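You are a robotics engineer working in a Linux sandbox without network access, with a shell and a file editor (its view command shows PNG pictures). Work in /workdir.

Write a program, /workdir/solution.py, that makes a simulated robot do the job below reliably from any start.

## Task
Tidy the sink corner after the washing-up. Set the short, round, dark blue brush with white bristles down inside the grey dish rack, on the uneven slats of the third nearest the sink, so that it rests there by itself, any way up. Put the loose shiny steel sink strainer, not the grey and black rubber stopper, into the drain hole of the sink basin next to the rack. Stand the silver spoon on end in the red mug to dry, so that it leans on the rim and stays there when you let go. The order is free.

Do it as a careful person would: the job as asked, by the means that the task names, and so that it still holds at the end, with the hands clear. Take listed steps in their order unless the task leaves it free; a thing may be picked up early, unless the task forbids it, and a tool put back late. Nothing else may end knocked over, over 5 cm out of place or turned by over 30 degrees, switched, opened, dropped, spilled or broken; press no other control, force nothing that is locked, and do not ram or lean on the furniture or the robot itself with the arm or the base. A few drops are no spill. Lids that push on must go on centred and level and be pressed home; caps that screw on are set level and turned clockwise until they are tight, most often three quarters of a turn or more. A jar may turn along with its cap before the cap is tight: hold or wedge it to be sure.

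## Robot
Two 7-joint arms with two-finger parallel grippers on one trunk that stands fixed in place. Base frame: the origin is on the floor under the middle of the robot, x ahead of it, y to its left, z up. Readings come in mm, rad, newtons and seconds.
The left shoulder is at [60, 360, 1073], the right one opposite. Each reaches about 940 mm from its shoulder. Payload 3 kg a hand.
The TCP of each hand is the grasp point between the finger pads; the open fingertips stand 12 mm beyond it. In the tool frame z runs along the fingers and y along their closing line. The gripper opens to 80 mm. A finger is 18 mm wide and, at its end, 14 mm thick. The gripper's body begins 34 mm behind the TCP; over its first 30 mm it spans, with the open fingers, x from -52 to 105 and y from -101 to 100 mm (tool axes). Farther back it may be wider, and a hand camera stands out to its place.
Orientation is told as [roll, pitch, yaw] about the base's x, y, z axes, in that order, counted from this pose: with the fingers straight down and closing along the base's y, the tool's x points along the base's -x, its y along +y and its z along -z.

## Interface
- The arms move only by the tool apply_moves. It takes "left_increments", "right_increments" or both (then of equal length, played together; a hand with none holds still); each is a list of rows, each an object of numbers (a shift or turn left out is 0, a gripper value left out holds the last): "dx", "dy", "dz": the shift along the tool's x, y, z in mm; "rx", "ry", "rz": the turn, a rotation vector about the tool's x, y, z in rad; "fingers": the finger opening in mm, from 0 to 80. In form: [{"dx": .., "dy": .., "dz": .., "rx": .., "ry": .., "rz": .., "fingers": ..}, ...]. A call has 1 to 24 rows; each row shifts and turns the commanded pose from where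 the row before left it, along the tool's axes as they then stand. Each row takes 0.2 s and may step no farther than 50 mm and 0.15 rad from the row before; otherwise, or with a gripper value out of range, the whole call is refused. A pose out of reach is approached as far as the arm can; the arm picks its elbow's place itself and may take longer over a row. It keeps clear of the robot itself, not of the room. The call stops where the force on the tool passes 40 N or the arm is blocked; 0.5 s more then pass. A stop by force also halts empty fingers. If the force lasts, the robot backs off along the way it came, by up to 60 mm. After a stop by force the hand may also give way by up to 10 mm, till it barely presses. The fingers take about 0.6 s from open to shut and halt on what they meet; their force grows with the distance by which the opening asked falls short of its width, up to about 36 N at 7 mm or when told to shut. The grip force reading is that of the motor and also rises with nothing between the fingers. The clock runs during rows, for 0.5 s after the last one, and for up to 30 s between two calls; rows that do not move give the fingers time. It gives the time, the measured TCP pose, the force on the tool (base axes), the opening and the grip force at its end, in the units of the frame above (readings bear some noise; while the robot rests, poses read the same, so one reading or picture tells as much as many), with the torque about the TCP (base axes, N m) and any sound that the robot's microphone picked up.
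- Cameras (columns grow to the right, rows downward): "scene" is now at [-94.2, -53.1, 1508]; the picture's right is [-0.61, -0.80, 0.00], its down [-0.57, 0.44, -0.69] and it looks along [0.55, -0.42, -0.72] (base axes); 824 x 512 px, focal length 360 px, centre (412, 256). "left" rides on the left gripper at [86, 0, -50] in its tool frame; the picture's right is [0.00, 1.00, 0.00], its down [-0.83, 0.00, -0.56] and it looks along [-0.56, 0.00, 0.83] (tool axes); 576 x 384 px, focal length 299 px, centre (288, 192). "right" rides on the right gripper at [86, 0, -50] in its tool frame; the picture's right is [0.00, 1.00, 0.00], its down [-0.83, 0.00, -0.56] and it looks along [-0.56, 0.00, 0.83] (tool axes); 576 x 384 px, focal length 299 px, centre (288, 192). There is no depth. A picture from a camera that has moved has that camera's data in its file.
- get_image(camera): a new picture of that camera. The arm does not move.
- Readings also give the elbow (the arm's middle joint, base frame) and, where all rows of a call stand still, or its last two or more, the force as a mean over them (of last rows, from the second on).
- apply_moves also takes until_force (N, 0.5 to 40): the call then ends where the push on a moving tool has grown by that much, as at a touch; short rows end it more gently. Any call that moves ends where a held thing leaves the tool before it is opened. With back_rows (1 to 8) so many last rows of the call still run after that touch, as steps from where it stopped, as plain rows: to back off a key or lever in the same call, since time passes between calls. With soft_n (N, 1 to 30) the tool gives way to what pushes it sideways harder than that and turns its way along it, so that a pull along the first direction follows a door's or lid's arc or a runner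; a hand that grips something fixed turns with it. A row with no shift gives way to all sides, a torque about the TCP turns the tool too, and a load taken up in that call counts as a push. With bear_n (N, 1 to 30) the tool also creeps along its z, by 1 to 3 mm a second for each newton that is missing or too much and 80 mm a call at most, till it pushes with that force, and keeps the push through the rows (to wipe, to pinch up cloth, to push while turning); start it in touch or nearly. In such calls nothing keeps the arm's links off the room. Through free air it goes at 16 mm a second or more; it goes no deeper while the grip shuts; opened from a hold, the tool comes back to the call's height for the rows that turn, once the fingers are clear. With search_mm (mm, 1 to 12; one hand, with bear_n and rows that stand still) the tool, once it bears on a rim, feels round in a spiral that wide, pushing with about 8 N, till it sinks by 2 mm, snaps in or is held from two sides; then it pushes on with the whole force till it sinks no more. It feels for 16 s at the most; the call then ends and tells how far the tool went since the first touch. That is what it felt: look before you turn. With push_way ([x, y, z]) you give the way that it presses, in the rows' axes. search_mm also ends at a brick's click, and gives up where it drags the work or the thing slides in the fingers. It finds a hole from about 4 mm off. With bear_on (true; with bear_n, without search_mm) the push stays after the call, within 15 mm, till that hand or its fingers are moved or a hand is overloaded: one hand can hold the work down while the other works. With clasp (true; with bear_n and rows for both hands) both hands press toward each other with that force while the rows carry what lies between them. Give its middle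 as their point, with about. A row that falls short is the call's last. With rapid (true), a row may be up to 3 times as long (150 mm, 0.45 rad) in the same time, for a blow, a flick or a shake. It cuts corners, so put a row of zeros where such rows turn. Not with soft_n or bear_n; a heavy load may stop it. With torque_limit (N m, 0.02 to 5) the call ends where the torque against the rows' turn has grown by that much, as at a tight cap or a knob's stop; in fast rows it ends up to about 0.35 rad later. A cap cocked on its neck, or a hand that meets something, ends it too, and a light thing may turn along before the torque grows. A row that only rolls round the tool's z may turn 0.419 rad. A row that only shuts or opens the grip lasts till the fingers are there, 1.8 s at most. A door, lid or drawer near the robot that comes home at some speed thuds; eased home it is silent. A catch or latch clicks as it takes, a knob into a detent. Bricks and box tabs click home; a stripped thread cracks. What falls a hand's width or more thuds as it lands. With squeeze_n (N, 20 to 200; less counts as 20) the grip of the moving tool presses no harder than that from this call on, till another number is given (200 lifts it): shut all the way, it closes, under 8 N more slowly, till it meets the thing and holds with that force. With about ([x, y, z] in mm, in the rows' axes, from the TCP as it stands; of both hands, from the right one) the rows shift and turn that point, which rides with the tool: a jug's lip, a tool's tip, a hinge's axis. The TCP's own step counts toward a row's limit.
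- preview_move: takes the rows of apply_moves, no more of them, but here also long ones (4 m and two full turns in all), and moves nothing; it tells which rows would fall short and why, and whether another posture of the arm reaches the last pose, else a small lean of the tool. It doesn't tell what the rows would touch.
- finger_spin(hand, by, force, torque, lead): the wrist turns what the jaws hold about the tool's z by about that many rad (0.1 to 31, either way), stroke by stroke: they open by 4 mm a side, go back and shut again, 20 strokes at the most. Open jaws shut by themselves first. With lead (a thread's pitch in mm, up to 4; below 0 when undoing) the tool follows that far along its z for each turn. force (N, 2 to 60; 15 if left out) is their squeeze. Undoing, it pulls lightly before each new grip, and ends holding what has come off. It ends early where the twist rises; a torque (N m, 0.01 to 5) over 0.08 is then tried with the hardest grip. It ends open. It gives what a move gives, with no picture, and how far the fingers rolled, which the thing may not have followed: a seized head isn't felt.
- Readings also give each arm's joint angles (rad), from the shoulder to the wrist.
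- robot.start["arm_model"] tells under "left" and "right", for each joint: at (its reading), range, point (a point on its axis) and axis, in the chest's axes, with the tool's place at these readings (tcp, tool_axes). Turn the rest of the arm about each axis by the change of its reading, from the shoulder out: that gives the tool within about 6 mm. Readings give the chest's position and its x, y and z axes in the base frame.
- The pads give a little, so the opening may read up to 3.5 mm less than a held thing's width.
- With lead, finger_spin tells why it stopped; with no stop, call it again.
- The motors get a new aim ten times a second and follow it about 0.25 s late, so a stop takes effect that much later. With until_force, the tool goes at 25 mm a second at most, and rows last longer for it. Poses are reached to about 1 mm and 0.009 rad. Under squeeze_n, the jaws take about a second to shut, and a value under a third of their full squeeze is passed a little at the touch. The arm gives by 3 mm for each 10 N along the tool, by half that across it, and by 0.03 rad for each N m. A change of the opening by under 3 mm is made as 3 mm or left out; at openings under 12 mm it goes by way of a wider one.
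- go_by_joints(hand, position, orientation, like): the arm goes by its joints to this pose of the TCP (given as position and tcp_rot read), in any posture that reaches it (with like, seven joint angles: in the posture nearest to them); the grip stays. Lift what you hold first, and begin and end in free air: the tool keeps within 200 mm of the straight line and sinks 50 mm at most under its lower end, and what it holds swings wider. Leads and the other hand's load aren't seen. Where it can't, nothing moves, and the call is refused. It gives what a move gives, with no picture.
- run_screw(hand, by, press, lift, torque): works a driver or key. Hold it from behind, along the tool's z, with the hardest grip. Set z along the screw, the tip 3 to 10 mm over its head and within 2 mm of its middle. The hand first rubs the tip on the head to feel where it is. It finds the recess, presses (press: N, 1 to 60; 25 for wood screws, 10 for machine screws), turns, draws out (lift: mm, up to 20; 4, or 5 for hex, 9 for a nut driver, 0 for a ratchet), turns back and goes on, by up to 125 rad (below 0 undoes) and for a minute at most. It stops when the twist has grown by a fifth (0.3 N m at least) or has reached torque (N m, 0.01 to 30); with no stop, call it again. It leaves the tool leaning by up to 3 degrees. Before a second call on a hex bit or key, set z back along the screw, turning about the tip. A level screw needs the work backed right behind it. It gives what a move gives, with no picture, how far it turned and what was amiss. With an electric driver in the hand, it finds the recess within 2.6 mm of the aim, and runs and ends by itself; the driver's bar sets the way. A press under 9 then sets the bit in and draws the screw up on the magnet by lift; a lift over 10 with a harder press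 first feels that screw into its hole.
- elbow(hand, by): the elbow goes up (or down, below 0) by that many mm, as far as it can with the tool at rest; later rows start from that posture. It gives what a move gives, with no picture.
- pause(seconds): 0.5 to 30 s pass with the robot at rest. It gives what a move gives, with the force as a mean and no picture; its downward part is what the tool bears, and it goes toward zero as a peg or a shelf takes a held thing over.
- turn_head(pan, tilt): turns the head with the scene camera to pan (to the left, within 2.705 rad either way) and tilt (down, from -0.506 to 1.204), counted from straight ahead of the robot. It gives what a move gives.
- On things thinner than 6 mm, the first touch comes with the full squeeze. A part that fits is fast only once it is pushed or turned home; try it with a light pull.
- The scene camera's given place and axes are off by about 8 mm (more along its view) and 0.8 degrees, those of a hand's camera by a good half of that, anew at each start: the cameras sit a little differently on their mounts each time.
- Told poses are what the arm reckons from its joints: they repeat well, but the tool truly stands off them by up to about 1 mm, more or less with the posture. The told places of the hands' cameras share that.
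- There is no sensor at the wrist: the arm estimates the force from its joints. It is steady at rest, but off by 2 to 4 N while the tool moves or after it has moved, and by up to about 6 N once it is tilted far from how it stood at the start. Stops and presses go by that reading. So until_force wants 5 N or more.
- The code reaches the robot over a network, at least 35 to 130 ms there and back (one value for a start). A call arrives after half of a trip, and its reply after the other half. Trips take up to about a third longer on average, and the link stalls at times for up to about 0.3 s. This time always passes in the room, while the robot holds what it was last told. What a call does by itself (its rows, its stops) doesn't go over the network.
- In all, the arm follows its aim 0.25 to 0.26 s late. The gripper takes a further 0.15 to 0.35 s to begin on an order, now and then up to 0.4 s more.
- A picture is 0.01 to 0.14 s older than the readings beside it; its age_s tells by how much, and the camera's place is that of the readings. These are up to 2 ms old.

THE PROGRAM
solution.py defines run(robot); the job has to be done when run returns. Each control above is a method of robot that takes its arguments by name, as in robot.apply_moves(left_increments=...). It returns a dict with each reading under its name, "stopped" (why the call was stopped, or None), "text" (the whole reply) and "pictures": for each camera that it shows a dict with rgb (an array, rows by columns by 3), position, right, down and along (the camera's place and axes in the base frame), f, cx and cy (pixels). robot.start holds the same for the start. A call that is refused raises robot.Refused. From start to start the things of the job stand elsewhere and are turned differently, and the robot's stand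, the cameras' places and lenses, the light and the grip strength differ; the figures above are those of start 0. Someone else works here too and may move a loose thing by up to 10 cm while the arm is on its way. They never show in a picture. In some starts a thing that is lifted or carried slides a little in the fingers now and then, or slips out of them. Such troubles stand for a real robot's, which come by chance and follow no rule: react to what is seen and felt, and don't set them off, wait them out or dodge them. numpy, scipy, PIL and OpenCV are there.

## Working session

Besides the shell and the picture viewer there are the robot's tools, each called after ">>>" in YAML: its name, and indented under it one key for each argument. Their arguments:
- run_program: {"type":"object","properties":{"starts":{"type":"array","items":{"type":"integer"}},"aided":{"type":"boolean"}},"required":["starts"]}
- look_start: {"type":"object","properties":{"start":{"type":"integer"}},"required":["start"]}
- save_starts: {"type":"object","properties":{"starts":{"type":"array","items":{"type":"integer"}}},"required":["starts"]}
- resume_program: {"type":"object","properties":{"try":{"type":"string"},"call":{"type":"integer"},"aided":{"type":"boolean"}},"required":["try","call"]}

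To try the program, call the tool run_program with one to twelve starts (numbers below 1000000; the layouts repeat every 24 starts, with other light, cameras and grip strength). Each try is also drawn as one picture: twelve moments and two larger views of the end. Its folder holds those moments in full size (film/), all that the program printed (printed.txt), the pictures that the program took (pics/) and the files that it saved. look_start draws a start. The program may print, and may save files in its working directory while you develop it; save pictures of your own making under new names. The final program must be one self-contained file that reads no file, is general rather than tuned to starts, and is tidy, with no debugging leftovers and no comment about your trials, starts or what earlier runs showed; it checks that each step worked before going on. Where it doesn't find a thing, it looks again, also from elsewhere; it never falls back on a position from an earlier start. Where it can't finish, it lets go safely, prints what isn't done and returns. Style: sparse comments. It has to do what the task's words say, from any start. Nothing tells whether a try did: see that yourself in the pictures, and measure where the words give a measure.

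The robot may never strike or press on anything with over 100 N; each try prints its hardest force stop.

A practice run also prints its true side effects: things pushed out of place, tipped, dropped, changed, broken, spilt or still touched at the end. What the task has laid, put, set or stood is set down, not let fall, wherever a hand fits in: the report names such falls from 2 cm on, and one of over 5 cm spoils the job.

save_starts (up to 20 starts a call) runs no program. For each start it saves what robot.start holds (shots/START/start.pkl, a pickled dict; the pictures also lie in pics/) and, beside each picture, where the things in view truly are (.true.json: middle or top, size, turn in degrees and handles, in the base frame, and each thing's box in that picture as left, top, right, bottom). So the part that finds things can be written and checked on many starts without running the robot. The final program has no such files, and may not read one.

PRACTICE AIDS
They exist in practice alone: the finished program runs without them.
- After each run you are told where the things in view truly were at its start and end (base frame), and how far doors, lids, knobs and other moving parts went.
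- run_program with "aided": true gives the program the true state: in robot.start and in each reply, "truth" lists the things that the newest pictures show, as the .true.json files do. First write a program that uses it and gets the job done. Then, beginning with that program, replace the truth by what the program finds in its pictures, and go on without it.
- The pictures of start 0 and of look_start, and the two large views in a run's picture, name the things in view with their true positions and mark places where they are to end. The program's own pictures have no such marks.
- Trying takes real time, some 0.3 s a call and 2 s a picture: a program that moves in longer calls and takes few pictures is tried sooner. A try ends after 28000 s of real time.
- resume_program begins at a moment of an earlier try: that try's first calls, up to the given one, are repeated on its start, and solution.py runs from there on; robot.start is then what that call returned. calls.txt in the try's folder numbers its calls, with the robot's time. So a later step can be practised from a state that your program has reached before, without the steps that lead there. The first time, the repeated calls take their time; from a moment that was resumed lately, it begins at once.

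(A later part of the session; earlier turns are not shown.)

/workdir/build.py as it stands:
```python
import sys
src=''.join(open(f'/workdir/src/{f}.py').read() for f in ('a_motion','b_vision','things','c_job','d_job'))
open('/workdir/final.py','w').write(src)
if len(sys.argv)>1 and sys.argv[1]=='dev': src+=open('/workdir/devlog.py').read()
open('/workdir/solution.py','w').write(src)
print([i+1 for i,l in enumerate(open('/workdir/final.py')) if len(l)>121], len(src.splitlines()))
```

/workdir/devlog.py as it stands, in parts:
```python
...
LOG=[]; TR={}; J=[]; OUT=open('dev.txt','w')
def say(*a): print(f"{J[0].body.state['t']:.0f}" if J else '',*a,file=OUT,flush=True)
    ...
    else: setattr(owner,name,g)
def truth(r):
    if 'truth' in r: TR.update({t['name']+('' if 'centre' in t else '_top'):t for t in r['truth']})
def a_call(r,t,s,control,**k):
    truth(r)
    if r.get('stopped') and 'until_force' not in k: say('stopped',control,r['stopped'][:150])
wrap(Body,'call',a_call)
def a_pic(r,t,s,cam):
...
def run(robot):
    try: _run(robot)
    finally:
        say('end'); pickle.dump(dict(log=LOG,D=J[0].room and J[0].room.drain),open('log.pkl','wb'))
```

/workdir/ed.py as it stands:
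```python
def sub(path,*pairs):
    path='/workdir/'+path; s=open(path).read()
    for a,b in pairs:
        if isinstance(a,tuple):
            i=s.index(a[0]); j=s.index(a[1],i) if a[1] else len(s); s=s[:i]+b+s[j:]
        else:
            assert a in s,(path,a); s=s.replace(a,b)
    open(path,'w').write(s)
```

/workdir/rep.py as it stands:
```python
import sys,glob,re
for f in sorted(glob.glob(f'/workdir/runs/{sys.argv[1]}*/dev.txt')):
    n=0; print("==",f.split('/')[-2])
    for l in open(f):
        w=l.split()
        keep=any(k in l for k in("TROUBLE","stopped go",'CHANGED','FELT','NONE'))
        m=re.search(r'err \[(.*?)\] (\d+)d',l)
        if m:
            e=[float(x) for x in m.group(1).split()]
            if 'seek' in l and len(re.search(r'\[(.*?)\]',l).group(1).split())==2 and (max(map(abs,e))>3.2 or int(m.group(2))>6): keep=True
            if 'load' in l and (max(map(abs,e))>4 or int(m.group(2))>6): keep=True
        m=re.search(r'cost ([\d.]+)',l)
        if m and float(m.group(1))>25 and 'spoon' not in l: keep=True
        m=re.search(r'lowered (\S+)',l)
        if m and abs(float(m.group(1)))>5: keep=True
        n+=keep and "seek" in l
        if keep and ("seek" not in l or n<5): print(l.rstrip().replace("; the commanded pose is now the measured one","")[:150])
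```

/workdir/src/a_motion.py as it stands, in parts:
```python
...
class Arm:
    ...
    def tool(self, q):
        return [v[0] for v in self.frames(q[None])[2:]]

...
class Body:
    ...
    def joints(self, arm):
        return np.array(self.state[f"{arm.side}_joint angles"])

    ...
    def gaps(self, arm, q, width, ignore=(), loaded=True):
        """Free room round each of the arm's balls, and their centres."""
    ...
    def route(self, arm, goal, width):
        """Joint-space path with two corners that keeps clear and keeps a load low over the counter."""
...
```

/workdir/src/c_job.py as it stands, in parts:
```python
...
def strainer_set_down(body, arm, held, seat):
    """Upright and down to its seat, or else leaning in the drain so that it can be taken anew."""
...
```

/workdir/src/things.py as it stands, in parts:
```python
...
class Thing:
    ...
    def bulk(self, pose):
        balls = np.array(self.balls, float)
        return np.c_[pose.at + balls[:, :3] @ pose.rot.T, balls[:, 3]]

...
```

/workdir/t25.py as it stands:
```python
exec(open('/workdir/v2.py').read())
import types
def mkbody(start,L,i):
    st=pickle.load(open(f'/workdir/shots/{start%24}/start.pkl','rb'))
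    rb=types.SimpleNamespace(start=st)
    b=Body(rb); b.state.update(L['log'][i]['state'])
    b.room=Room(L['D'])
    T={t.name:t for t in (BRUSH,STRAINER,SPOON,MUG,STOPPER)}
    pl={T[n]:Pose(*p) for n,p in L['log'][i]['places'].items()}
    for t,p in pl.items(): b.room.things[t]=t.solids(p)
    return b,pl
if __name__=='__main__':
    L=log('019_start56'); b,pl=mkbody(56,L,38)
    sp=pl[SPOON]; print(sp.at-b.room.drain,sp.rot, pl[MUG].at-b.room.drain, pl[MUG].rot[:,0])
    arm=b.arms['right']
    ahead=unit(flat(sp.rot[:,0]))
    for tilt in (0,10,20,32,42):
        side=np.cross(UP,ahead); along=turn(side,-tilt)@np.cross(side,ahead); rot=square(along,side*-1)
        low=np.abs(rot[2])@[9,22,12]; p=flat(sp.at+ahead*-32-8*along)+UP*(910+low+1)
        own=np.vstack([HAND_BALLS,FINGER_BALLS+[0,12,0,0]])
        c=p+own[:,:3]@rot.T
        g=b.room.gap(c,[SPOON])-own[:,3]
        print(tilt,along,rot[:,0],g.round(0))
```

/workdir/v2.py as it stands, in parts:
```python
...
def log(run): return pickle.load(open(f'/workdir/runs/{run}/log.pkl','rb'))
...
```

>>> resume_program:
  try: "019_start56"
  call: 187
  aided: true

```text
start 56: the program crashed; ended at 289 s after 3 calls; force stops 0; side effects: dessert spoon is still touched; picture: runs/021_start56/film.png
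truly, at the start (base frame, mm): palm brush middle [767.0, -501.0, 958.0], turned -6.0 degrees; dish rack top [619.0, -186.0, 941.0], turned -90.0 degrees; basket strainer middle [771.0, -595.0, 951.0], turned -89.0 degrees; basket drain hole top [509.0, -549.0, 728.0], turned -90.0 degrees; spoon middle [328.0, -80.0, 919.0], turned 21.0 degrees; pull-down spray head middle [586.0, -569.0, 1147.0], slid to -0.0 (shut 0.0, open 75.0); dish rack middle [639.0, -85.0, 979.0], turned -90.0 degrees; mug middle [310.0, -247.0, 957.0], turned 102.0 degrees; tap spout middle [691.0, -671.0, 1252.0], turned to -45.1 degrees (shut -45.0, open 48.0); rack cutlery cup middle [812.0, -208.0, 969.0], turned -90.0 degrees
truly, at the end (base frame, mm): basket strainer middle [510.0, -549.0, 735.0], turned -47.0 degrees; basket drain hole top [509.0, -549.0, 728.0], turned -90.0 degrees; spoon middle [316.0, -87.0, 1026.0], turned 21.0 degrees; red mug top [314.0, -264.0, 917.0], turned 102.0 degrees; mug middle [310.0, -247.0, 957.0], turned 102.0 degrees; dish rack middle [639.0, -85.0, 979.0], turned -90.0 degrees; tea towel middle [431.0, 225.0, 913.0], its own corners [[305.0, 315.0, 911.0], [303.0, 309.0, 913.0], [313.0, 310.0, 914.0], [314.0, 313.0, 916.0]], 26% lying open
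truly, parts that move: pull-down spray head slides from 0 (shut) to 75 (open) mm: -0 at the start, -0 to -0 on the way, -0 at the end; tap spout turns from -45 (shut) to 48 (open) degrees: -45.1 at the start, -45.1 to -45.1 on the way, -45.1 at the end
start 284.2 [298.3, -92.4, 1035.3] 8.1 18.4 None ([316.0, -86.0, 1029.0], [[292.0, -96.0, 1029.0]], 13)
pause 287.8 [298.2, -92.3, 1035.1] 8.1 18.4 None ([316.0, -86.0, 1029.0], [[292.0, -96.0, 1028.0]], 14)
turn 288.7 [298.8, -92.5, 1034.8] 8.1 18.8 None ([316.0, -87.0, 1026.0], [[291.0, -97.0, 1029.0]], 16)
Traceback (most recent call last):
  File "solution.py", line 10, in run
    show(robot.get_image(camera='right'),' pic')
    ~~~~^^^^^^^^^^^^^^^^^^^^^^^^^^^^^^^^^^^^^^^^
  File "solution.py", line 4, in show
    print(tag,round(r['t'],1),r['right_position'],r['right_gripper_width'],r['right_gripper_force'],r['stopped'],sp and (sp[0]['centre'],sp[0]['handles'],sp[0].get('tilt')))
                    ~^^^^^
KeyError: 't'
```

```bash
cd /workdir && cat > solution.py <<'EOF'
import numpy as np
def show(r,tag):
    sp=[t for t in r.get('truth',[]) if t['name']=='spoon']
    print(tag,round(r['t'],1),r['right_position'],r['right_gripper_width'],r['right_gripper_force'],r['stopped'],sp and (sp[0]['centre'],sp[0]['handles'],sp[0].get('tilt')))
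def run(robot):
    show(robot.start,'start')
    for k in range(6):
        r=robot.apply_moves(right_increments=[{'ry':-0.09}]*2); show(r,'turn')
        if r['stopped']: return
    for k in range(8):
        r=robot.apply_moves(right_increments=[{'dy':20*(-1)**k}]*2); show(r,'side')
        if r['stopped']: return
EOF
```

```text
(no output)
```

>>> resume_program:
  try: "019_start56"
  call: 187
  aided: true

```text
start 56: the program ran to its end; ended at 290 s after 6 calls; force stops 0; side effects: dessert spoon is still touched; dessert spoon was dropped, not set down; picture: runs/022_start56/film.png
truly, at the start (base frame, mm): palm brush middle [767.0, -501.0, 958.0], turned -6.0 degrees; dish rack top [619.0, -186.0, 941.0], turned -90.0 degrees; basket strainer middle [771.0, -595.0, 951.0], turned -89.0 degrees; basket drain hole top [509.0, -549.0, 728.0], turned -90.0 degrees; spoon middle [328.0, -80.0, 919.0], turned 21.0 degrees; pull-down spray head middle [586.0, -569.0, 1147.0], slid to -0.0 (shut 0.0, open 75.0); dish rack middle [639.0, -85.0, 979.0], turned -90.0 degrees; mug middle [310.0, -247.0, 957.0], turned 102.0 degrees; tap spout middle [691.0, -671.0, 1252.0], turned to -45.1 degrees (shut -45.0, open 48.0); rack cutlery cup middle [812.0, -208.0, 969.0], turned -90.0 degrees
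truly, at the end (base frame, mm): palm brush middle [587.0, -189.0, 971.0], turned -180.0 degrees; basket strainer middle [510.0, -549.0, 735.0], turned -47.0 degrees; basket drain hole top [509.0, -549.0, 728.0], turned -90.0 degrees; spoon middle [139.0, -45.0, 770.0], turned 152.0 degrees; mug middle [310.0, -247.0, 957.0], turned 102.0 degrees; dish rack middle [639.0, -85.0, 979.0], turned -90.0 degrees; tea towel middle [431.0, 225.0, 913.0], its own corners [[305.0, 315.0, 911.0], [303.0, 309.0, 913.0], [313.0, 310.0, 914.0], [314.0, 313.0, 916.0]], 26% lying open
truly, parts that move: pull-down spray head slides from 0 (shut) to 75 (open) mm: -0 at the start, -0 to -0 on the way, -0 at the end; tap spout turns from -45 (shut) to 48 (open) degrees: -45.1 at the start, -45.1 to -45.1 on the way, -45.1 at the end
start 284.2 [298.3, -92.4, 1035.3] 8.1 18.4 None ([316.0, -86.0, 1029.0], [[292.0, -96.0, 1029.0]], 13)
turn 285.1 [298.7, -91.7, 1034.6] 8.1 18.4 None ([315.0, -86.0, 1025.0], [[291.0, -96.0, 1030.0]], 17)
turn 286.1 [298.2, -92.0, 1035.1] 8.1 18.6 None ([313.0, -87.0, 1022.0], [[290.0, -96.0, 1032.0]], 25)
turn 287.1 [298.7, -92.0, 1035.1] 8.1 18.6 None ([311.0, -89.0, 1020.0], [[290.0, -96.0, 1033.0]], 34)
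turn 288.0 [299.1, -91.8, 1035.2] 8.1 18.3 None ([309.0, -90.0, 1018.0], [[290.0, -96.0, 1035.0]], 44)
turn 289.0 [299.1, -92.0, 1035.2] 3.2 0.0 None ([275.0, -106.0, 1005.0], [[276.0, -106.0, 1031.0]], 93)
turn 289.7 [299.3, -92.5, 1034.5] 0.0 20.0 stopped in row 1 (right hand): the held thing left the tool; the commanded pose is now the measured one ([138.0, -53.0, 766.0], [[161.0, -65.0, 771.0]], 49)
```

```bash
cd /workdir && cat > solution.py <<'EOF'
import numpy as np
def show(r,tag):
    sp=[t for t in r.get('truth',[]) if t['name']=='spoon']
    print(tag,round(r['t'],1),r['right_position'],r['right_gripper_width'],r['right_gripper_force'],r['stopped'],sp and (sp[0]['centre'],sp[0]['handles'],sp[0].get('tilt')))
def run(robot):
    show(robot.start,'start')
    for k in range(8):
        r=robot.apply_moves(right_increments=[{'dy':20*(-1)**k}]*2); show(r,'side')
        if r['stopped']: return
    r=robot.apply_moves(right_increments=[{'fingers':0},{},{}],squeeze_n=45); show(r,'squeeze')
    for k in range(7):
        r=robot.apply_moves(right_increments=[{'ry':-0.09}]*2); show(r,'turn')
        if r['stopped']: return
EOF
```

```text
(no output)
```

>>> resume_program:
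  try: "019_start56"
  call: 187
  aided: true

```text
start 56: the program ran to its end; ended at 285 s after 1 calls; force stops 0; side effects: none; picture: runs/023_start56/film.png
truly, at the start (base frame, mm): palm brush middle [767.0, -501.0, 958.0], turned -6.0 degrees; dish rack top [619.0, -186.0, 941.0], turned -90.0 degrees; basket strainer middle [771.0, -595.0, 951.0], turned -89.0 degrees; basket drain hole top [509.0, -549.0, 728.0], turned -90.0 degrees; spoon middle [328.0, -80.0, 919.0], turned 21.0 degrees; pull-down spray head middle [586.0, -569.0, 1147.0], slid to -0.0 (shut 0.0, open 75.0); dish rack middle [639.0, -85.0, 979.0], turned -90.0 degrees; mug middle [310.0, -247.0, 957.0], turned 102.0 degrees; tap spout middle [691.0, -671.0, 1252.0], turned to -45.1 degrees (shut -45.0, open 48.0); rack cutlery cup middle [812.0, -208.0, 969.0], turned -90.0 degrees
truly, at the end (base frame, mm): basket strainer middle [510.0, -549.0, 735.0], turned -47.0 degrees; basket drain hole top [509.0, -549.0, 728.0], turned -90.0 degrees; spoon middle [246.0, -137.0, 915.0], turned 6.0 degrees; red mug top [314.0, -264.0, 917.0], turned 102.0 degrees; mug middle [310.0, -247.0, 957.0], turned 102.0 degrees; dish rack middle [639.0, -85.0, 979.0], turned -90.0 degrees; tea towel middle [431.0, 225.0, 913.0], its own corners [[305.0, 315.0, 911.0], [303.0, 309.0, 913.0], [313.0, 310.0, 914.0], [314.0, 313.0, 916.0]], 26% lying open
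truly, parts that move: pull-down spray head slides from 0 (shut) to 75 (open) mm: -0 at the start, -0 to -0 on the way, -0 at the end; tap spout turns from -45 (shut) to 48 (open) degrees: -45.1 at the start, -45.1 to -45.1 on the way, -45.1 at the end
start 284.2 [298.3, -92.4, 1035.3] 8.1 18.4 None ([316.0, -86.0, 1029.0], [[292.0, -96.0, 1029.0]], 13)
side 285.3 [314.2, -129.6, 1037.3] 0.0 26.4 stopped in row 2 (right hand): the held thing left the tool; the commanded pose is now the measured one ([246.0, -137.0, 915.0], [[220.0, -141.0, 913.0]], 14)
```

```bash
cd /workdir && cat > solution.py <<'EOF'
import numpy as np
def show(r,tag):
    sp=[t for t in r.get('truth',[]) if t['name']=='spoon']
    print(tag,round(r['t'],1),r['right_position'],r['right_gripper_width'],r['right_gripper_force'],r['stopped'],sp and (sp[0]['centre'],sp[0]['handles'],sp[0].get('tilt')))
def run(robot):
    show(robot.start,'start')
    r=robot.apply_moves(right_increments=[{'fingers':0},{},{}],squeeze_n=45); show(r,'squeeze')
    for k in range(12):
        r=robot.apply_moves(right_increments=[{'dy':-2}]*3); show(r,'side')
        if r['stopped']: return
    for k in range(7):
        r=robot.apply_moves(right_increments=[{'ry':-0.09}]*2); show(r,'turn')
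        if r['stopped']: return
EOF
```

```text
(no output)
```

>>> resume_program:
  try: "019_start56"
  call: 187
  aided: true

```text
start 56: the program ran to its end; ended at 293 s after 7 calls; force stops 0; side effects: none; picture: runs/024_start56/film.png
truly, at the start (base frame, mm): palm brush middle [767.0, -501.0, 958.0], turned -6.0 degrees; dish rack top [619.0, -186.0, 941.0], turned -90.0 degrees; basket strainer middle [771.0, -595.0, 951.0], turned -89.0 degrees; basket drain hole top [509.0, -549.0, 728.0], turned -90.0 degrees; spoon middle [328.0, -80.0, 919.0], turned 21.0 degrees; pull-down spray head middle [586.0, -569.0, 1147.0], slid to -0.0 (shut 0.0, open 75.0); dish rack middle [639.0, -85.0, 979.0], turned -90.0 degrees; mug middle [310.0, -247.0, 957.0], turned 102.0 degrees; tap spout middle [691.0, -671.0, 1252.0], turned to -45.1 degrees (shut -45.0, open 48.0); rack cutlery cup middle [812.0, -208.0, 969.0], turned -90.0 degrees
truly, at the end (base frame, mm): basket strainer middle [510.0, -549.0, 735.0], turned -47.0 degrees; basket drain hole top [509.0, -549.0, 728.0], turned -90.0 degrees; spoon middle [244.0, -80.0, 914.0], turned 14.0 degrees; red mug top [314.0, -264.0, 917.0], turned 102.0 degrees; mug middle [310.0, -247.0, 957.0], turned 102.0 degrees; tea towel middle [431.0, 225.0, 913.0], its own corners [[305.0, 315.0, 911.0], [303.0, 309.0, 913.0], [313.0, 310.0, 914.0], [314.0, 313.0, 916.0]], 26% lying open; dish rack middle [639.0, -85.0, 979.0], turned -90.0 degrees
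truly, parts that move: pull-down spray head slides from 0 (shut) to 75 (open) mm: -0 at the start, -0 to -0 on the way, -0 at the end; tap spout turns from -45 (shut) to 48 (open) degrees: -45.1 at the start, -45.1 to -45.1 on the way, -45.1 at the end
start 284.2 [298.3, -92.4, 1035.3] 8.1 18.4 None ([316.0, -86.0, 1029.0], [[292.0, -96.0, 1029.0]], 13)
squeeze 285.3 [298.2, -92.3, 1035.1] 8.1 18.4 None ([316.0, -86.0, 1029.0], [[292.0, -96.0, 1028.0]], 14)
side 286.5 [296.8, -86.5, 1034.6] 8.1 18.8 None ([315.0, -80.0, 1028.0], [[290.0, -90.0, 1028.0]], 14)
side 287.7 [294.0, -80.3, 1034.5] 8.1 18.8 None ([312.0, -74.0, 1028.0], [[287.0, -84.0, 1028.0]], 14)
side 288.8 [292.1, -75.5, 1033.8] 8.1 18.9 None ([310.0, -70.0, 1027.0], [[286.0, -80.0, 1027.0]], 14)
side 290.0 [290.0, -69.8, 1033.7] 8.1 18.9 None ([308.0, -64.0, 1027.0], [[283.0, -73.0, 1027.0]], 14)
side 291.2 [287.2, -64.1, 1033.1] 8.1 18.4 None ([305.0, -58.0, 1027.0], [[281.0, -68.0, 1026.0]], 14)
side 292.7 [285.0, -59.2, 1033.0] 0.0 27.1 stopped in row 3 (right hand): the held thing left the tool; the commanded pose is now the measured one ([244.0, -80.0, 914.0], [[218.0, -86.0, 912.0]], 7)
```

```bash
cd /workdir && grep -n -B8 -A14 "blocked" runs/019_start53/dev.txt | cut -c1-200 | head -60; python - <<'EOF'
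exec(open('/workdir/v2.py').read())
L=log('019_start53')
for i,e in enumerate(L['log'][18:34],18):
    s=e['state']; print(i,e['tag'],s['t'],np.array(s['right_position'])-L['D'],np.round(s['right_joint angles'],2).tolist())
EOF
sed -n '75,110p' runs/019_start53/calls.txt | tr '\n' ';'
```

```text
19-77   lowered -0.0 w 57.2
20-85 seek brush [16, 17] [101. 363. 970.] tilt 90.0 0.75 err [ 0.8  2.  -0.9] 1d 0.6s
21-95 seek strainer [18, 19] [263. -46. 951.] tilt 44.0 0.41 err [0.6 0.6 0. ] 1d 1.0s
22-95   strainer_grasp r [-55.2  69.4   0.1  -0.3] gap 9.9 cost 10.8 
23-103   confirm 20 0.37 3.5
24-104   confirm 21 0.38 1.8
25-111   load 22  [20.6  0.  11.7] w 14.6 err [ 1.  -0.4 -0.6] 1d
26-111   strainer_set_down r [123.6  23.7  -0.4  -0.2] gap 7.8 cost 1.7 {'seat': np.False_}
27:119 stopped go_by_joints stopped (right hand): the arm was blocked (hand on something outside); the commanded pose is now the measured one
28-119   strainer_set_down r [118.4  23.7  -0.4  -0.1] gap 7.8 cost 0.7 {'seat': np.False_}
29-119 TROUBLE route no clear way for the right arm w 14.4
30-119   strainer_set_down r [96.5 23.7  0.1 -0.5] gap 7.8 cost 0.7 {'seat': np.False_}
31-128   load 23  [20.6  0.  11.7] w 14.4 err [-0.7  0.8 -0.1] 3d
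32-130   load 24  [20.6  0.  11.7] w 14.4 err [-0.1  0.6  0.3] 2d
33-134   lowered -0.0 w 14.4
34-147 seek strainer [25, 26] [  1.  -2. 756.] tilt 23.0 0.37 err [0.2 0.2 0.7] 1d 1.0s
35-147   strainer_grasp r [ -0.  -75.3   0.4  -0.9] gap 10.4 cost 0.7 
36-153   confirm 27 0.33 1.2
37-155   confirm 28 0.35 0.7
38-162   load 29  [-0.5 -0.  20. ] w 14.8 err [0.4 0.3 1.3] 1d
39-162   strainer_set_down r [161.1   0.   -0.3   0.6] gap 12.8 cost 0.4 {'seat': np.True_}
40-166   load 30  [-0.5 -0.  20. ] w 14.8 err [ 0.7 -0.3  0.3] 0d
41-168   load 31  [-0.5 -0.  20. ] w 14.8 err [ 0.8 -0.3  1.1] 0d
18 find inspect look_at 90.8 [ 246.8    3.6 1050.5] [-0.08, 0.78, 0.37, 1.12, -0.96, 1.22, -1.98]
19 find inspect look_at 95.3 [ 227.2    0.5 1037.6] [-0.09, 0.72, 0.37, 1.24, -1.0, 1.23, -0.62]
20 strainer pick confirm 102.9 [ 262.3    7.9 1031.8] [-0.03, 0.92, 0.29, 0.84, -0.64, 1.3, 0.42]
21 strainer pick confirm 104.4 [276.  -32.7 996.9] [-0.07, 1.01, 0.27, 0.78, -0.63, 1.25, 0.38]
22 strainer pick check_load 111.2 [ 261.7    7.6 1031.9] [-0.02, 0.92, 0.26, 0.84, -0.62, 1.3, 0.42]
23 strainer put check_load 128.2 [  4.9 -17.9 888.7] [-0.73, 0.44, 0.61, 2.1, 0.39, 0.86, -2.11]
24 strainer put check_load 130.2 [ -1.6  11.1 826. ] [-0.66, 0.56, 0.59, 2.14, 0.37, 0.69, -2.11]
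25 find inspect look_at 145.0 [-23.6  -1.8 861.9] [-0.56, 0.31, 0.46, 2.52, -0.45, -0.03, -3.36]
26 find inspect look_at 146.9 [-23.5 -24.9 862.1] [-0.49, 0.29, 0.44, 2.54, 0.04, -0.03, -2.6]
27 strainer pick confirm 153.2 [-49.7   4.8 828.9] [-0.1, 0.34, 0.2, 2.33, -0.86, 0.64, -2.58]
28 strainer pick confirm 154.8 [ -0.7  17.8 803.5] [-0.08, 0.5, 0.19, 2.15, -0.86, 0.67, -2.58]
29 strainer pick check_load 161.5 [-50.3   5.2 830.6] [-0.11, 0.33, 0.2, 2.34, -0.86, 0.64, -2.58]
30 strainer put check_load 165.7 [-14.   35.5 863.3] [-0.33, 0.33, 0.4, 2.27, -0.23, 0.58, -2.56]
31 strainer put check_load 167.8 [  0.1  -0.3 805.1] [-0.32, 0.49, 0.32, 2.2, -0.34, 0.48, -2.55]
32 find inspect look_at 181.3 [-18.2  -0.7 842.5] [-0.22, 0.34, 0.17, 2.49, -0.34, -0.03, -3.1]
33 find inspect look_at 185.8 [-17.8  -2.6 846.2] [0.16, 0.32, -0.14, 2.36, -0.39, 0.35, -1.07]
75 114.7 s go_by_joints;76 116.2 s go_by_joints;77 117.6 s go_by_joints;78 119.0 s go_by_joints;79 122.5 s go_by_joints;80 123.9 s go_by_joints;81 125.2 s go_by_joints;82 126.6 s go_by_joints;83 128.2 s go_by_joints;84 128.2 s get_image;85 130.2 s apply_moves;86 130.2 s get_image;87 134.2 s apply_moves;88 135.7 s apply_moves;89 138.5 s apply_moves;90 140.4 s apply_moves;91 142.1 s go_by_joints;92 143.6 s go_by_joints;93 145.0 s go_by_joints;94 145.0 s get_image;95 146.9 s go_by_joints;96 147.0 s get_image;97 150.5 s apply_moves;98 151.9 s go_by_joints;99 153.2 s go_by_joints;100 153.3 s get_image;101 154.8 s apply_moves;102 154.8 s get_image;103 157.2 s apply_moves;104 158.8 s apply_moves;105 159.8 s apply_moves;106 161.5 s apply_moves;107 161.6 s get_image;108 163.6 s go_by_joints;109 164.8 s go_by_joints;110 165.7 s go_by_joints;
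```

```bash
cd /workdir && sed -n '72,78p' runs/019_start53/calls.txt; cat > solution.py <<'EOF'
def run(robot):
    s=robot.start
    print({k:s[k] for k in s if k.startswith('right_') or k in('text',)})
EOF
```

```text
72 109.4 s apply_moves
73 111.2 s apply_moves
74 111.2 s get_image
75 114.7 s go_by_joints
76 116.2 s go_by_joints
77 117.6 s go_by_joints
78 119.0 s go_by_joints
```

>>> resume_program:
  try: "019_start53"
  call: 77

```text
start 53: the program ran to its end; ended at 118 s after 0 calls; force stops 0; side effects: strainer is still touched; picture: runs/025_start53/film.png
truly, at the start (base frame, mm): palm brush middle [867.0, -301.0, 958.0], turned -6.0 degrees; dish rack top [719.0, 14.0, 941.0], turned -90.0 degrees; basket strainer middle [871.0, -395.0, 951.0], turned -89.0 degrees; basket drain hole top [609.0, -349.0, 728.0], turned -90.0 degrees; spoon middle [400.0, 268.0, 919.0], turned -168.0 degrees; pull-down spray head middle [686.0, -369.0, 1147.0], slid to -0.0 (shut 0.0, open 75.0); dish rack middle [739.0, 115.0, 979.0], turned -90.0 degrees; mug middle [386.0, 45.0, 957.0], turned 66.0 degrees; rack cutlery cup middle [912.0, -8.0, 969.0], turned -90.0 degrees; brush soap button middle [872.0, -254.0, 957.0], slid to -0.0 (shut 0.0, open 6.0); disposer stopper middle [842.0, -176.0, 930.0], turned -90.0 degrees; tea towel middle [531.0, 425.0, 913.0], its own corners [[405.0, 515.0, 911.0], [403.0, 509.0, 913.0], [413.0, 510.0, 914.0], [414.0, 513.0, 916.0]], 26% lying open
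truly, at the end (base frame, mm): palm brush middle [709.0, 13.0, 971.0], turned 2.0 degrees; dish rack top [719.0, 14.0, 941.0], turned -90.0 degrees; basket strainer middle [481.0, -218.0, 846.0], turned 10.0 degrees; basket drain hole top [609.0, -349.0, 728.0], turned -90.0 degrees; spoon middle [400.0, 268.0, 919.0], turned -168.0 degrees; mug middle [386.0, 45.0, 957.0], turned 66.0 degrees; disposer stopper middle [842.0, -176.0, 930.0], turned -90.0 degrees; brush soap button middle [707.0, 61.0, 971.0], slid to -0.0 (shut 0.0, open 6.0); pull-down spray head middle [686.0, -369.0, 1147.0], slid to -0.0 (shut 0.0, open 75.0); dish rack middle [739.0, 115.0, 979.0], turned -90.0 degrees; tea towel middle [531.0, 425.0, 913.0], its own corners [[405.0, 515.0, 911.0], [403.0, 509.0, 913.0], [413.0, 510.0, 914.0], [414.0, 513.0, 916.0]], 26% lying open
truly, parts that move: pull-down spray head slides from 0 (shut) to 75 (open) mm: -0 at the start, -0 to -0 on the way, -0 at the end; brush soap button slides from 0 (shut) to 6 (open) mm: -0 at the start, -0 to -0 on the way, -0 at the end; tap lever turns from 0 (shut) to 42 (open) degrees: -0 at the start, -0 to -0 on the way, -0 at the end; tap heat knob turns from 0 (shut) to 90 (open) degrees: -0 at the start, -0 to -0 on the way, -0 at the end
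{'text': 't: 117.6\nleft_position: [280.1, 599.9, 1220.2]\nleft_tcp_rot: [-0.002, 0.002, 0.0]\nleft_wrist_force: [0.8, 1.1, -1.3]\nleft_torque: [-0.22, -0.19, 0.07]\nleft_gripper_width: 80.0\nleft_gripper_force: 0.0\nleft_joint angles: [0.284, -1.045, -0.639, 2.302, -0.552, 1.754, -0.185]\nleft_elbow: [-157.1, 474.0, 1288.9]\nright_position: [500.5, -206.5, 853.6]\nright_tcp_rot: [1.066, -0.117, 0.965]\nright_wrist_force: [-0.2, -1.5, -2.0]\nright_torque: [0.25, 0.12, 0.01]\nright_gripper_width: 14.4\nright_gripper_force: 35.5\nright_joint angles: [-0.344, 0.637, 0.447, 1.962, 0.435, 1.44, -1.152]\nright_elbow: [304.9, -409.8, 1283.1]\nchest position: [-0.3, -0.1, 1073.0]\nchest axes: [[1.0, -0.0001, 0.0], [0.0001, 1.0, 0.0], [0.0, 0.0, 1.0]]\nhead pan, tilt: [0.215, 0.78]', 'right_position': [500.5, -206.5, 853.6], 'right_tcp_rot': [1.066, -0.117, 0.965], 'right_wrist_force': [-0.2, -1.5, -2.0], 'right_torque': [0.25, 0.12, 0.01], 'right_gripper_width': 14.4, 'right_gripper_force': 35.5, 'right_joint angles': [-0.344, 0.637, 0.447, 1.962, 0.435, 1.44, -1.152], 'right_elbow': [304.9, -409.8, 1283.1]}
```

>>> resume_program:
  try: "019_start53"
  call: 78

```text
start 53: the program ran to its end; ended at 119 s after 0 calls; force stops 0; side effects: strainer is still touched; picture: runs/026_start53/film.png
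truly, at the start (base frame, mm): palm brush middle [867.0, -301.0, 958.0], turned -6.0 degrees; dish rack top [719.0, 14.0, 941.0], turned -90.0 degrees; basket strainer middle [871.0, -395.0, 951.0], turned -89.0 degrees; basket drain hole top [609.0, -349.0, 728.0], turned -90.0 degrees; spoon middle [400.0, 268.0, 919.0], turned -168.0 degrees; pull-down spray head middle [686.0, -369.0, 1147.0], slid to -0.0 (shut 0.0, open 75.0); dish rack middle [739.0, 115.0, 979.0], turned -90.0 degrees; mug middle [386.0, 45.0, 957.0], turned 66.0 degrees; rack cutlery cup middle [912.0, -8.0, 969.0], turned -90.0 degrees; brush soap button middle [872.0, -254.0, 957.0], slid to -0.0 (shut 0.0, open 6.0); disposer stopper middle [842.0, -176.0, 930.0], turned -90.0 degrees; tea towel middle [531.0, 425.0, 913.0], its own corners [[405.0, 515.0, 911.0], [403.0, 509.0, 913.0], [413.0, 510.0, 914.0], [414.0, 513.0, 916.0]], 26% lying open
truly, at the end (base frame, mm): palm brush middle [709.0, 13.0, 971.0], turned 2.0 degrees; dish rack top [719.0, 14.0, 941.0], turned -90.0 degrees; basket strainer middle [522.0, -279.0, 845.0], turned 21.0 degrees; basket drain hole top [609.0, -349.0, 728.0], turned -90.0 degrees; spoon middle [400.0, 268.0, 919.0], turned -168.0 degrees; disposer stopper middle [842.0, -176.0, 930.0], turned -90.0 degrees; pull-down spray head middle [685.0, -370.0, 1147.0], slid to -0.0 (shut 0.0, open 75.0); mug middle [386.0, 45.0, 957.0], turned 66.0 degrees; brush soap button middle [707.0, 61.0, 971.0], slid to -0.0 (shut 0.0, open 6.0); ribbed drip mat middle [831.0, -552.0, 923.0], turned -90.0 degrees; dish rack middle [739.0, 115.0, 979.0], turned -90.0 degrees; tea towel middle [531.0, 425.0, 913.0], its own corners [[405.0, 515.0, 911.0],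 [403.0, 509.0, 913.0], [413.0, 510.0, 914.0], [414.0, 513.0, 916.0]], 26% lying open
truly, parts that move: pull-down spray head slides from 0 (shut) to 75 (open) mm: -0 at the start, -0 to -0 on the way, -0 at the end; brush soap button slides from 0 (shut) to 6 (open) mm: -0 at the start, -0 to -0 on the way, -0 at the end
{'text': 't: 119.0\nleft_position: [280.3, 600.1, 1220.3]\nleft_tcp_rot: [0.0, 0.002, 0.0]\nleft_wrist_force: [0.3, 0.5, -0.2]\nleft_torque: [-0.21, -0.13, -0.01]\nleft_gripper_width: 80.0\nleft_gripper_force: 0.0\nleft_joint angles: [0.284, -1.045, -0.639, 2.302, -0.552, 1.754, -0.185]\nleft_elbow: [-157.1, 474.0, 1288.9]\nright_position: [532.7, -264.9, 860.3]\nright_tcp_rot: [0.684, -0.353, 1.328]\nright_wrist_force: [-0.6, 0.0, -1.4]\nright_torque: [0.02, -0.07, -0.07]\nright_gripper_width: 14.4\nright_gripper_force: 35.5\nright_joint angles: [-0.508, 0.546, 0.572, 2.025, 0.199, 1.248, -1.492]\nright_elbow: [276.9, -429.8, 1307.1]\nthe right wrist leant on something, up to 23 N\nchest position: [-0.2, 0.0, 1073.0]\nchest axes: [[1.0, -0.0001, -0.0001], [0.0001, 1.0, -0.0001], [0.0001, 0.0001, 1.0]]\nhead pan, tilt: [0.215, 0.78]\nstops so far: 1\nstopped (right hand): the arm was blocked (hand on something outside); the commanded pose is now the measured one', 'right_position': [532.7, -264.9, 860.3], 'right_tcp_rot': [0.684, -0.353, 1.328], 'right_wrist_force': [-0.6, 0.0, -1.4], 'right_torque': [0.02, -0.07, -0.07], 'right_gripper_width': 14.4, 'right_gripper_force': 35.5, 'right_joint angles': [-0.508, 0.546, 0.572, 2.025, 0.199, 1.248, -1.492], 'right_elbow': [276.9, -429.8, 1307.1]}
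```

```bash
cd /workdir && cat > t27.py <<'EOF'
exec(open('/workdir/t25.py').read().split("if __name__")[0])
L=log('019_start53'); b,pl=mkbody(53,L,22); arm=b.arms['right']; del b.room.things[STRAINER]
q0=np.array([-0.344, 0.637, 0.447, 1.962, 0.435, 1.44, -1.152]); q1=np.array([-0.508, 0.546, 0.572, 2.025, 0.199, 1.248, -1.492])
for t in (0,.5,1,1.25,1.5,1.75,2):
    q=q0+(q1-q0)*t
    g,c=b.gaps(arm,q[None],14); i=np.argsort(g[0])[:4]
    print(t,arm.tool(q)[0]-b.room.drain,i,g[0,i],c[0,i[0]]-b.room.drain)
print(N_LINKS); print([ (np.round(a-b.room.drain),np.round(c-b.room.drain),r) for a,c,r in b.room.tap()][-2:])
p,R=arm.tool(q1); print('tip in tool',R.T@(b.room.drain+[72,-12,1097]-p))
EOF
python t27.py; ls runs/026_start53/film
```

```text
0 [-108.3  141.5  853.9] [36 32 30 44] [25.6 28.5 30.4 31.3] [-47.1 142.4 885.9]
0.5 [-93.7 112.5 855.3] [43 14 13 32] [24.4 38.9 43.7 45. ] [  64.7   -9.2 1009. ]
1 [-77.2  83.  859.8] [43 14 42 13] [-9.2 20.  31.1 38.5] [  61.6  -20.5 1042.9]
1.25 [-68.4  68.4 863.4] [43 14 42 13] [-24.6  13.1  17.2  38.3] [  58.9  -25.2 1059.7]
1.5 [-59.4  53.9 867.9] [43 42 14 13] [-37.6   4.3   8.4  39.7] [  55.4  -29.3 1076.3]
1.75 [-50.3  39.7 873.4] [43 42 14 41] [-45.5  -7.    6.1  35.1] [  51.1  -32.6 1092.4]
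2 [-41.2  26.  879.8] [43 42 14 41] [-44.4 -15.9   6.3  24.4] [  46.1  -35.1 1108.1]
15
[(array([ 102.,  -48., 1295.]), array([  86.,  -32., 1245.]), 15), (array([  86.,  -32., 1245.]), array([  70.,  -16., 1108.]), 19)]
tip in tool [ -28.7   23.6 -293.5]
00_116s.png
01_116s.png
02_116s.png
03_116s.png
04_116s.png
05_116s.png
06_119s.png
07_119s.png
08_119s.png
09_119s.png
10_119s.png
11_119s.png
```

View /workdir/runs/026_start53/film.png

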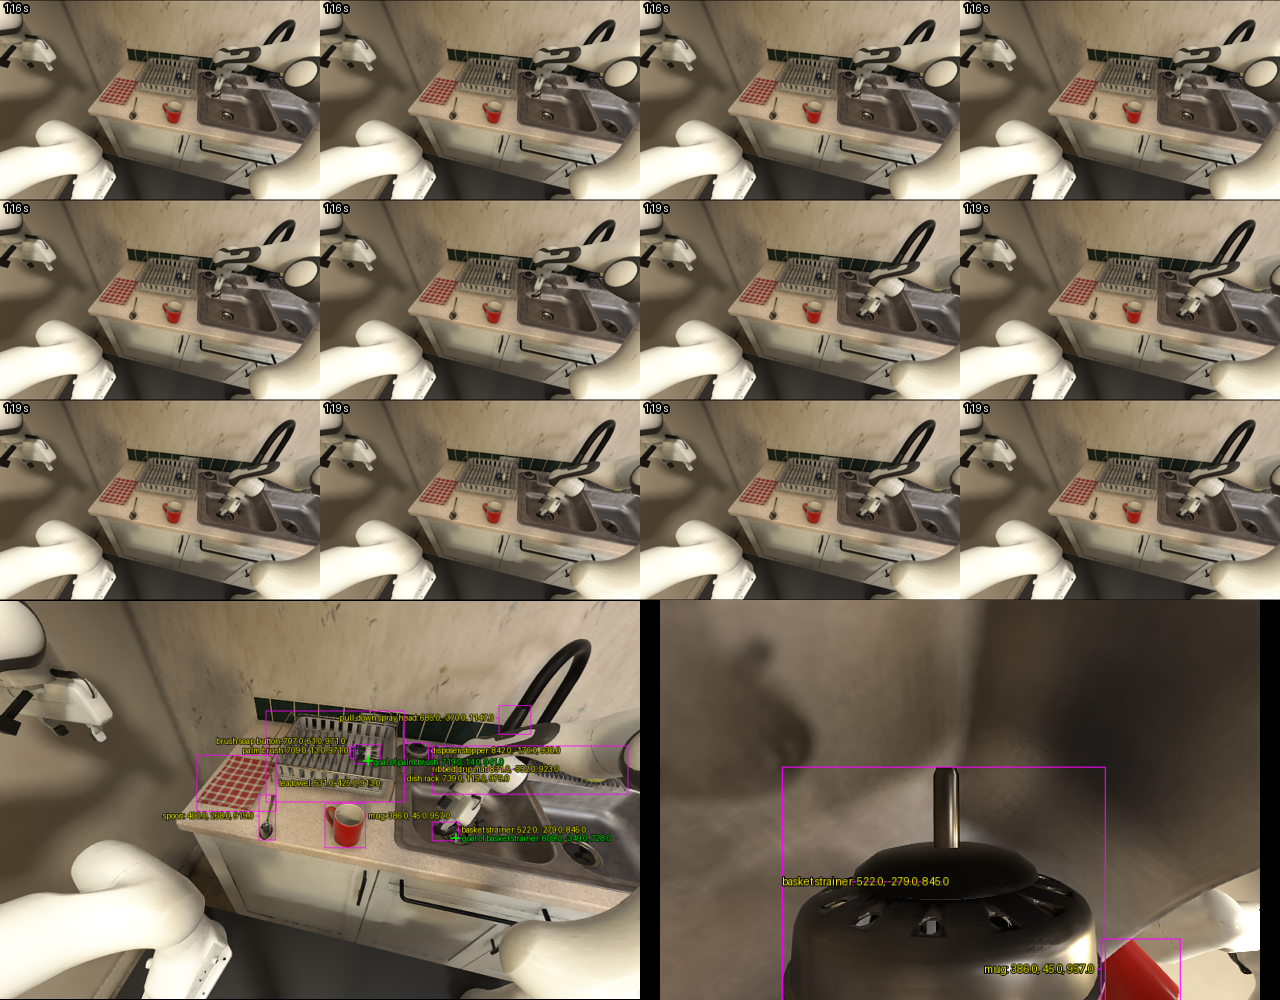

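```bash
cd /workdir && python - <<'EOF'
from ed import sub
sub('devlog.py',("""    truth(r)
    if r.get('stopped')""","""    truth(r)
    if control=='go_by_joints':
        q=np.array(r[k['hand']+'_joint angles']); HOPS.append((s.state['t'],k['like'],q))
        if np.abs(q-k['like']).max()>0.05: say('DEVIATES',np.round(k['like'],2).tolist(),np.round(q-k['like'],2).tolist())
    if 'leant' in r.get('text',''): say('LEANT',[l for l in r['text'].splitlines() if 'leant' in l])
    if r.get('stopped')"""),("LOG=[];","LOG=[]; HOPS=[];"),("dict(log=LOG,","dict(log=LOG,hops=HOPS,"))
sub('rep.py',("'CHANGED',","'CHANGED','DEVIATES','LEANT',"))
EOF
python build.py dev
```

```text
[] 1581
```

>>> run_program:
  starts: [53]
  aided: true

```text
start 53: the program ran to its end; ended at 268 s after 179 calls; force stops 0; side effects: none; picture: runs/027_start53/film.png
truly, at the start (base frame, mm): palm brush middle [867.0, -301.0, 958.0], turned -6.0 degrees; dish rack top [719.0, 14.0, 941.0], turned -90.0 degrees; basket strainer middle [871.0, -395.0, 951.0], turned -89.0 degrees; basket drain hole top [609.0, -349.0, 728.0], turned -90.0 degrees; spoon middle [400.0, 268.0, 919.0], turned -168.0 degrees; pull-down spray head middle [686.0, -369.0, 1147.0], slid to -0.0 (shut 0.0, open 75.0); dish rack middle [739.0, 115.0, 979.0], turned -90.0 degrees; mug middle [386.0, 45.0, 957.0], turned 66.0 degrees; rack cutlery cup middle [912.0, -8.0, 969.0], turned -90.0 degrees; brush soap button middle [872.0, -254.0, 957.0], slid to -0.0 (shut 0.0, open 6.0); disposer stopper middle [842.0, -176.0, 930.0], turned -90.0 degrees; tea towel middle [531.0, 425.0, 913.0], its own corners [[405.0, 515.0, 911.0], [403.0, 509.0, 913.0], [413.0, 510.0, 914.0], [414.0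, 513.0, 916.0]], 26% lying open
truly, at the end (base frame, mm): palm brush middle [701.0, 12.0, 971.0], turned 2.0 degrees; basket strainer middle [609.0, -348.0, 735.0], turned 4.0 degrees; basket drain hole top [609.0, -349.0, 728.0], turned -90.0 degrees; spoon middle [405.0, 34.0, 992.0], turned -169.0 degrees; tea towel middle [531.0, 425.0, 913.0], its own corners [[405.0, 515.0, 911.0], [403.0, 509.0, 913.0], [413.0, 510.0, 914.0], [414.0, 513.0, 916.0]], 26% lying open
truly, parts that move: pull-down spray head slides from 0 (shut) to 75 (open) mm: -0 at the start, -0 to -0 on the way, -0 at the end; brush soap button slides from 0 (shut) to 6 (open) mm: -0 at the start, -0 to -0 on the way, -0 at the end; tap spout turns from -45 (shut) to 48 (open) degrees: -45.1 at the start, -45.1 to -45.1 on the way, -45.1 at the end; tap lever turns from 0 (shut) to 42 (open) degrees: -0 at the start, -0 to -0 on the way, -0 at the end; tap heat knob turns from 0 (shut) to 90 (open) degrees: -0 at the start, -0 to -0 on the way, -0 at the end; left sink cupboard door turns from 0 (shut) to 108 (open) degrees: 0 at the start, 0 to 0 on the way, 0 at the end; pan cupboard door turns from 0 (shut) to 108 (open) degrees: 0 at the start, 0 to 0 on the way, 0 at the end
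Done.
```

```bash
cd /workdir; python rep.py 027
```

```text
== 027_start53
20 DEVIATES [0.83, 0.05, 0.53, 2.25, -1.57, 0.96, -0.91] [0.13, -0.0, -0.13, -0.0, 0.01, -0.01, -0.0]
26 DEVIATES [0.17, 0.02, 0.14, 2.29, -1.18, 0.63, -1.0] [0.24, 0.0, -0.24, 0.0, -0.0, -0.01, 0.01]
32 DEVIATES [0.59, -0.01, -0.3, 2.38, -0.84, 0.49, -0.57] [-0.11, 0.0, 0.11, -0.0, 0.0, 0.0, -0.0]
35 DEVIATES [0.74, 0.17, -0.02, 1.74, -0.71, 0.66, -2.01] [-0.08, 0.0, 0.09, -0.0, -0.02, 0.02, 0.02]
162 DEVIATES [0.46, 0.33, -0.32, 2.29, -0.04, 0.49, -0.36] [-0.06, -0.0, 0.06, -0.0, -0.04, 0.0, 0.03]
224 DEVIATES [0.39, -0.14, -0.25, 2.29, 0.15, 1.5, 0.32] [-0.06, 0.0, 0.06, -0.0, 0.0, 0.0, -0.01]
```

```bash
cd /workdir && cat > t28.py <<'EOF'
exec(open('/workdir/t25.py').read().split("if __name__")[0])
L=log('019_start53'); b,pl=mkbody(53,L,22); arm=b.arms['right']; b.room.things.pop(STRAINER,None)
held=Pose(*L['log'][22]['load'][1]); arm.load=STRAINER.bulk(held)
for k in range(14):
    plan=strainer_set_down(b,arm,held,False); t=time.time()
    try: way=[b.joints(arm)]+b.route(arm,plan.q,14)
    except Trouble as e: print(e); continue
    t=time.time()-t
    q=np.vstack([np.linspace(a,c,100) for a,c in zip(way,way[1:])])
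    g,c=b.gaps(arm,q,14); i=g.min(1).argmin()
    print(plan.x[:2],round(g.min(),1),i,g[i].argmin(),[round(np.abs(a-c).max(),2) for a,c in zip(way,way[1:])],np.round(plan.q,2).tolist(),round(t,2))
EOF
python t28.py
```

```text
[135.4  23.7] 21.3 290 34 [np.float64(0.97), np.float64(1.63), np.float64(1.05)] [-0.88, 0.55, 0.8, 2.03, -0.04, 1.15, -2.41] 0.85
[134.8  23.7] 20.2 13 13 [np.float64(1.09), np.float64(1.73), np.float64(1.49)] [-0.97, 0.65, 0.91, 1.97, -0.15, 1.19, -2.32] 0.6
[130.1  23.7] 12.4 290 34 [np.float64(1.02), np.float64(2.08), np.float64(1.11)] [-1.07, 0.81, 1.05, 1.91, -0.3, 1.21, -2.15] 0.29
no clear way for the right arm
[104.4  23.7] 22.9 291 34 [np.float64(1.3), np.float64(1.49), np.float64(1.29)] [-1.2, 0.9, 1.19, 2.03, -0.37, 0.95, -1.67] 0.57
[76.7 23.7] 23.3 295 30 [np.float64(0.28), np.float64(1.22), np.float64(1.3)] [-1.23, 0.88, 1.19, 2.18, -0.46, 0.58, -1.17] 0.28
[113.6  23.7] 3.9 268 43 [np.float64(0.89), np.float64(0.84), np.float64(0.68)] [-1.24, 0.95, 1.24, 2.01, -0.45, 1.07, -1.75] 0.29
[131.5  23.7] 17.4 288 34 [np.float64(1.26), np.float64(1.29), np.float64(0.94)] [-1.1, 0.85, 1.1, 1.91, -0.36, 1.23, -2.12] 0.56
[130.9  23.7] 23.6 290 42 [np.float64(0.74), np.float64(2.59), np.float64(1.29)] [-0.93, 0.6, 0.86, 1.99, -0.07, 1.15, -2.31] 0.83
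[124.5  23.7] 23.1 292 34 [np.float64(0.63), np.float64(1.87), np.float64(0.79)] [-1.16, 0.89, 1.16, 1.95, -0.38, 1.17, -1.98] 0.28
[129.   23.7] 5.3 276 43 [np.float64(1.0), np.float64(0.67), np.float64(1.07)] [-1.21, 0.89, 1.2, 2.02, -0.43, 1.19, -2.01] 0.28
[124.   23.7] 10.9 291 34 [np.float64(0.92), np.float64(1.48), np.float64(1.8)] [-1.1, 0.93, 1.12, 1.86, -0.4, 1.2, -1.98] 0.56
[134.6  23.7] 18.7 277 34 [np.float64(0.86), np.float64(1.26), np.float64(0.72)] [-1.19, 0.95, 1.2, 1.94, -0.49, 1.28, -2.07] 0.29
[126.7  23.7] 14.3 291 34 [np.float64(1.26), np.float64(1.23), np.float64(0.96)] [-1.08, 0.84, 1.07, 1.89, -0.32, 1.19, -2.08] 0.28
```

```bash
cd /workdir && cat > t28.py <<'EOF'
exec(open('/workdir/t25.py').read().split("if __name__")[0])
L=log('019_start53'); b,pl=mkbody(53,L,22); arm=b.arms['right']; b.room.things.pop(STRAINER,None)
held=Pose(*L['log'][22]['load'][1]); arm.load=STRAINER.bulk(held)
q0=np.array([-0.344, 0.637, 0.447, 1.962, 0.435, 1.44, -1.152]); q1=np.array([-0.508, 0.546, 0.572, 2.025, 0.199, 1.248, -1.492])
goal=np.array([-1.16, 0.89, 1.16, 1.95, -0.38, 1.17, -1.98])
q=np.linspace(q0,goal,9); g,c=b.gaps(arm,q,14); print(g.min(1),g.argmin(1))
out=[]
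for t in (.5,1):
    qq=q0+(goal-q0)*t; p,R=arm.tool(qq); print(p-b.room.drain,Rotation.from_matrix(R@TOOL_DOWN).as_euler('xyz').round(2).tolist())
    out.append(dict(hand='right',position=p.tolist(),orientation=Rotation.from_matrix(R@TOOL_DOWN).as_euler('xyz').tolist(),like=qq.tolist()))
for t in (1,1.25,1.5,2):
    p,R=arm.tool(q0+(q1-q0)*t); print(t,p-b.room.drain,Rotation.from_matrix(R@TOOL_DOWN).as_euler('xyz').round(2).tolist())
open('solution.py','w').write(f'''
def run(robot):
    for k in {out!r}:
        r=robot.go_by_joints(**k); print([round(x,2) for x in k['like']],r['right_joint angles'],r['stopped'],r['t'])
''')
EOF
python t28.py
```

```text
[13.1 25.7 28.  32.1 24.5 19.1 12.8 16.7 27.1] [52 32 32 12 12 12 43 43 42]
[-75.9  74.6 843.4] [0.72, -0.53, 1.43]
[ -6.8 -14.6 891.2] [-0.01, -0.56, 2.17]
1 [-77.2  83.  859.8] [0.69, -0.35, 1.33]
1.25 [-68.4  68.4 863.4] [0.58, -0.37, 1.45]
1.5 [-59.4  53.9 867.9] [0.47, -0.38, 1.57]
2 [-41.2  26.  879.8] [0.28, -0.34, 1.83]
```

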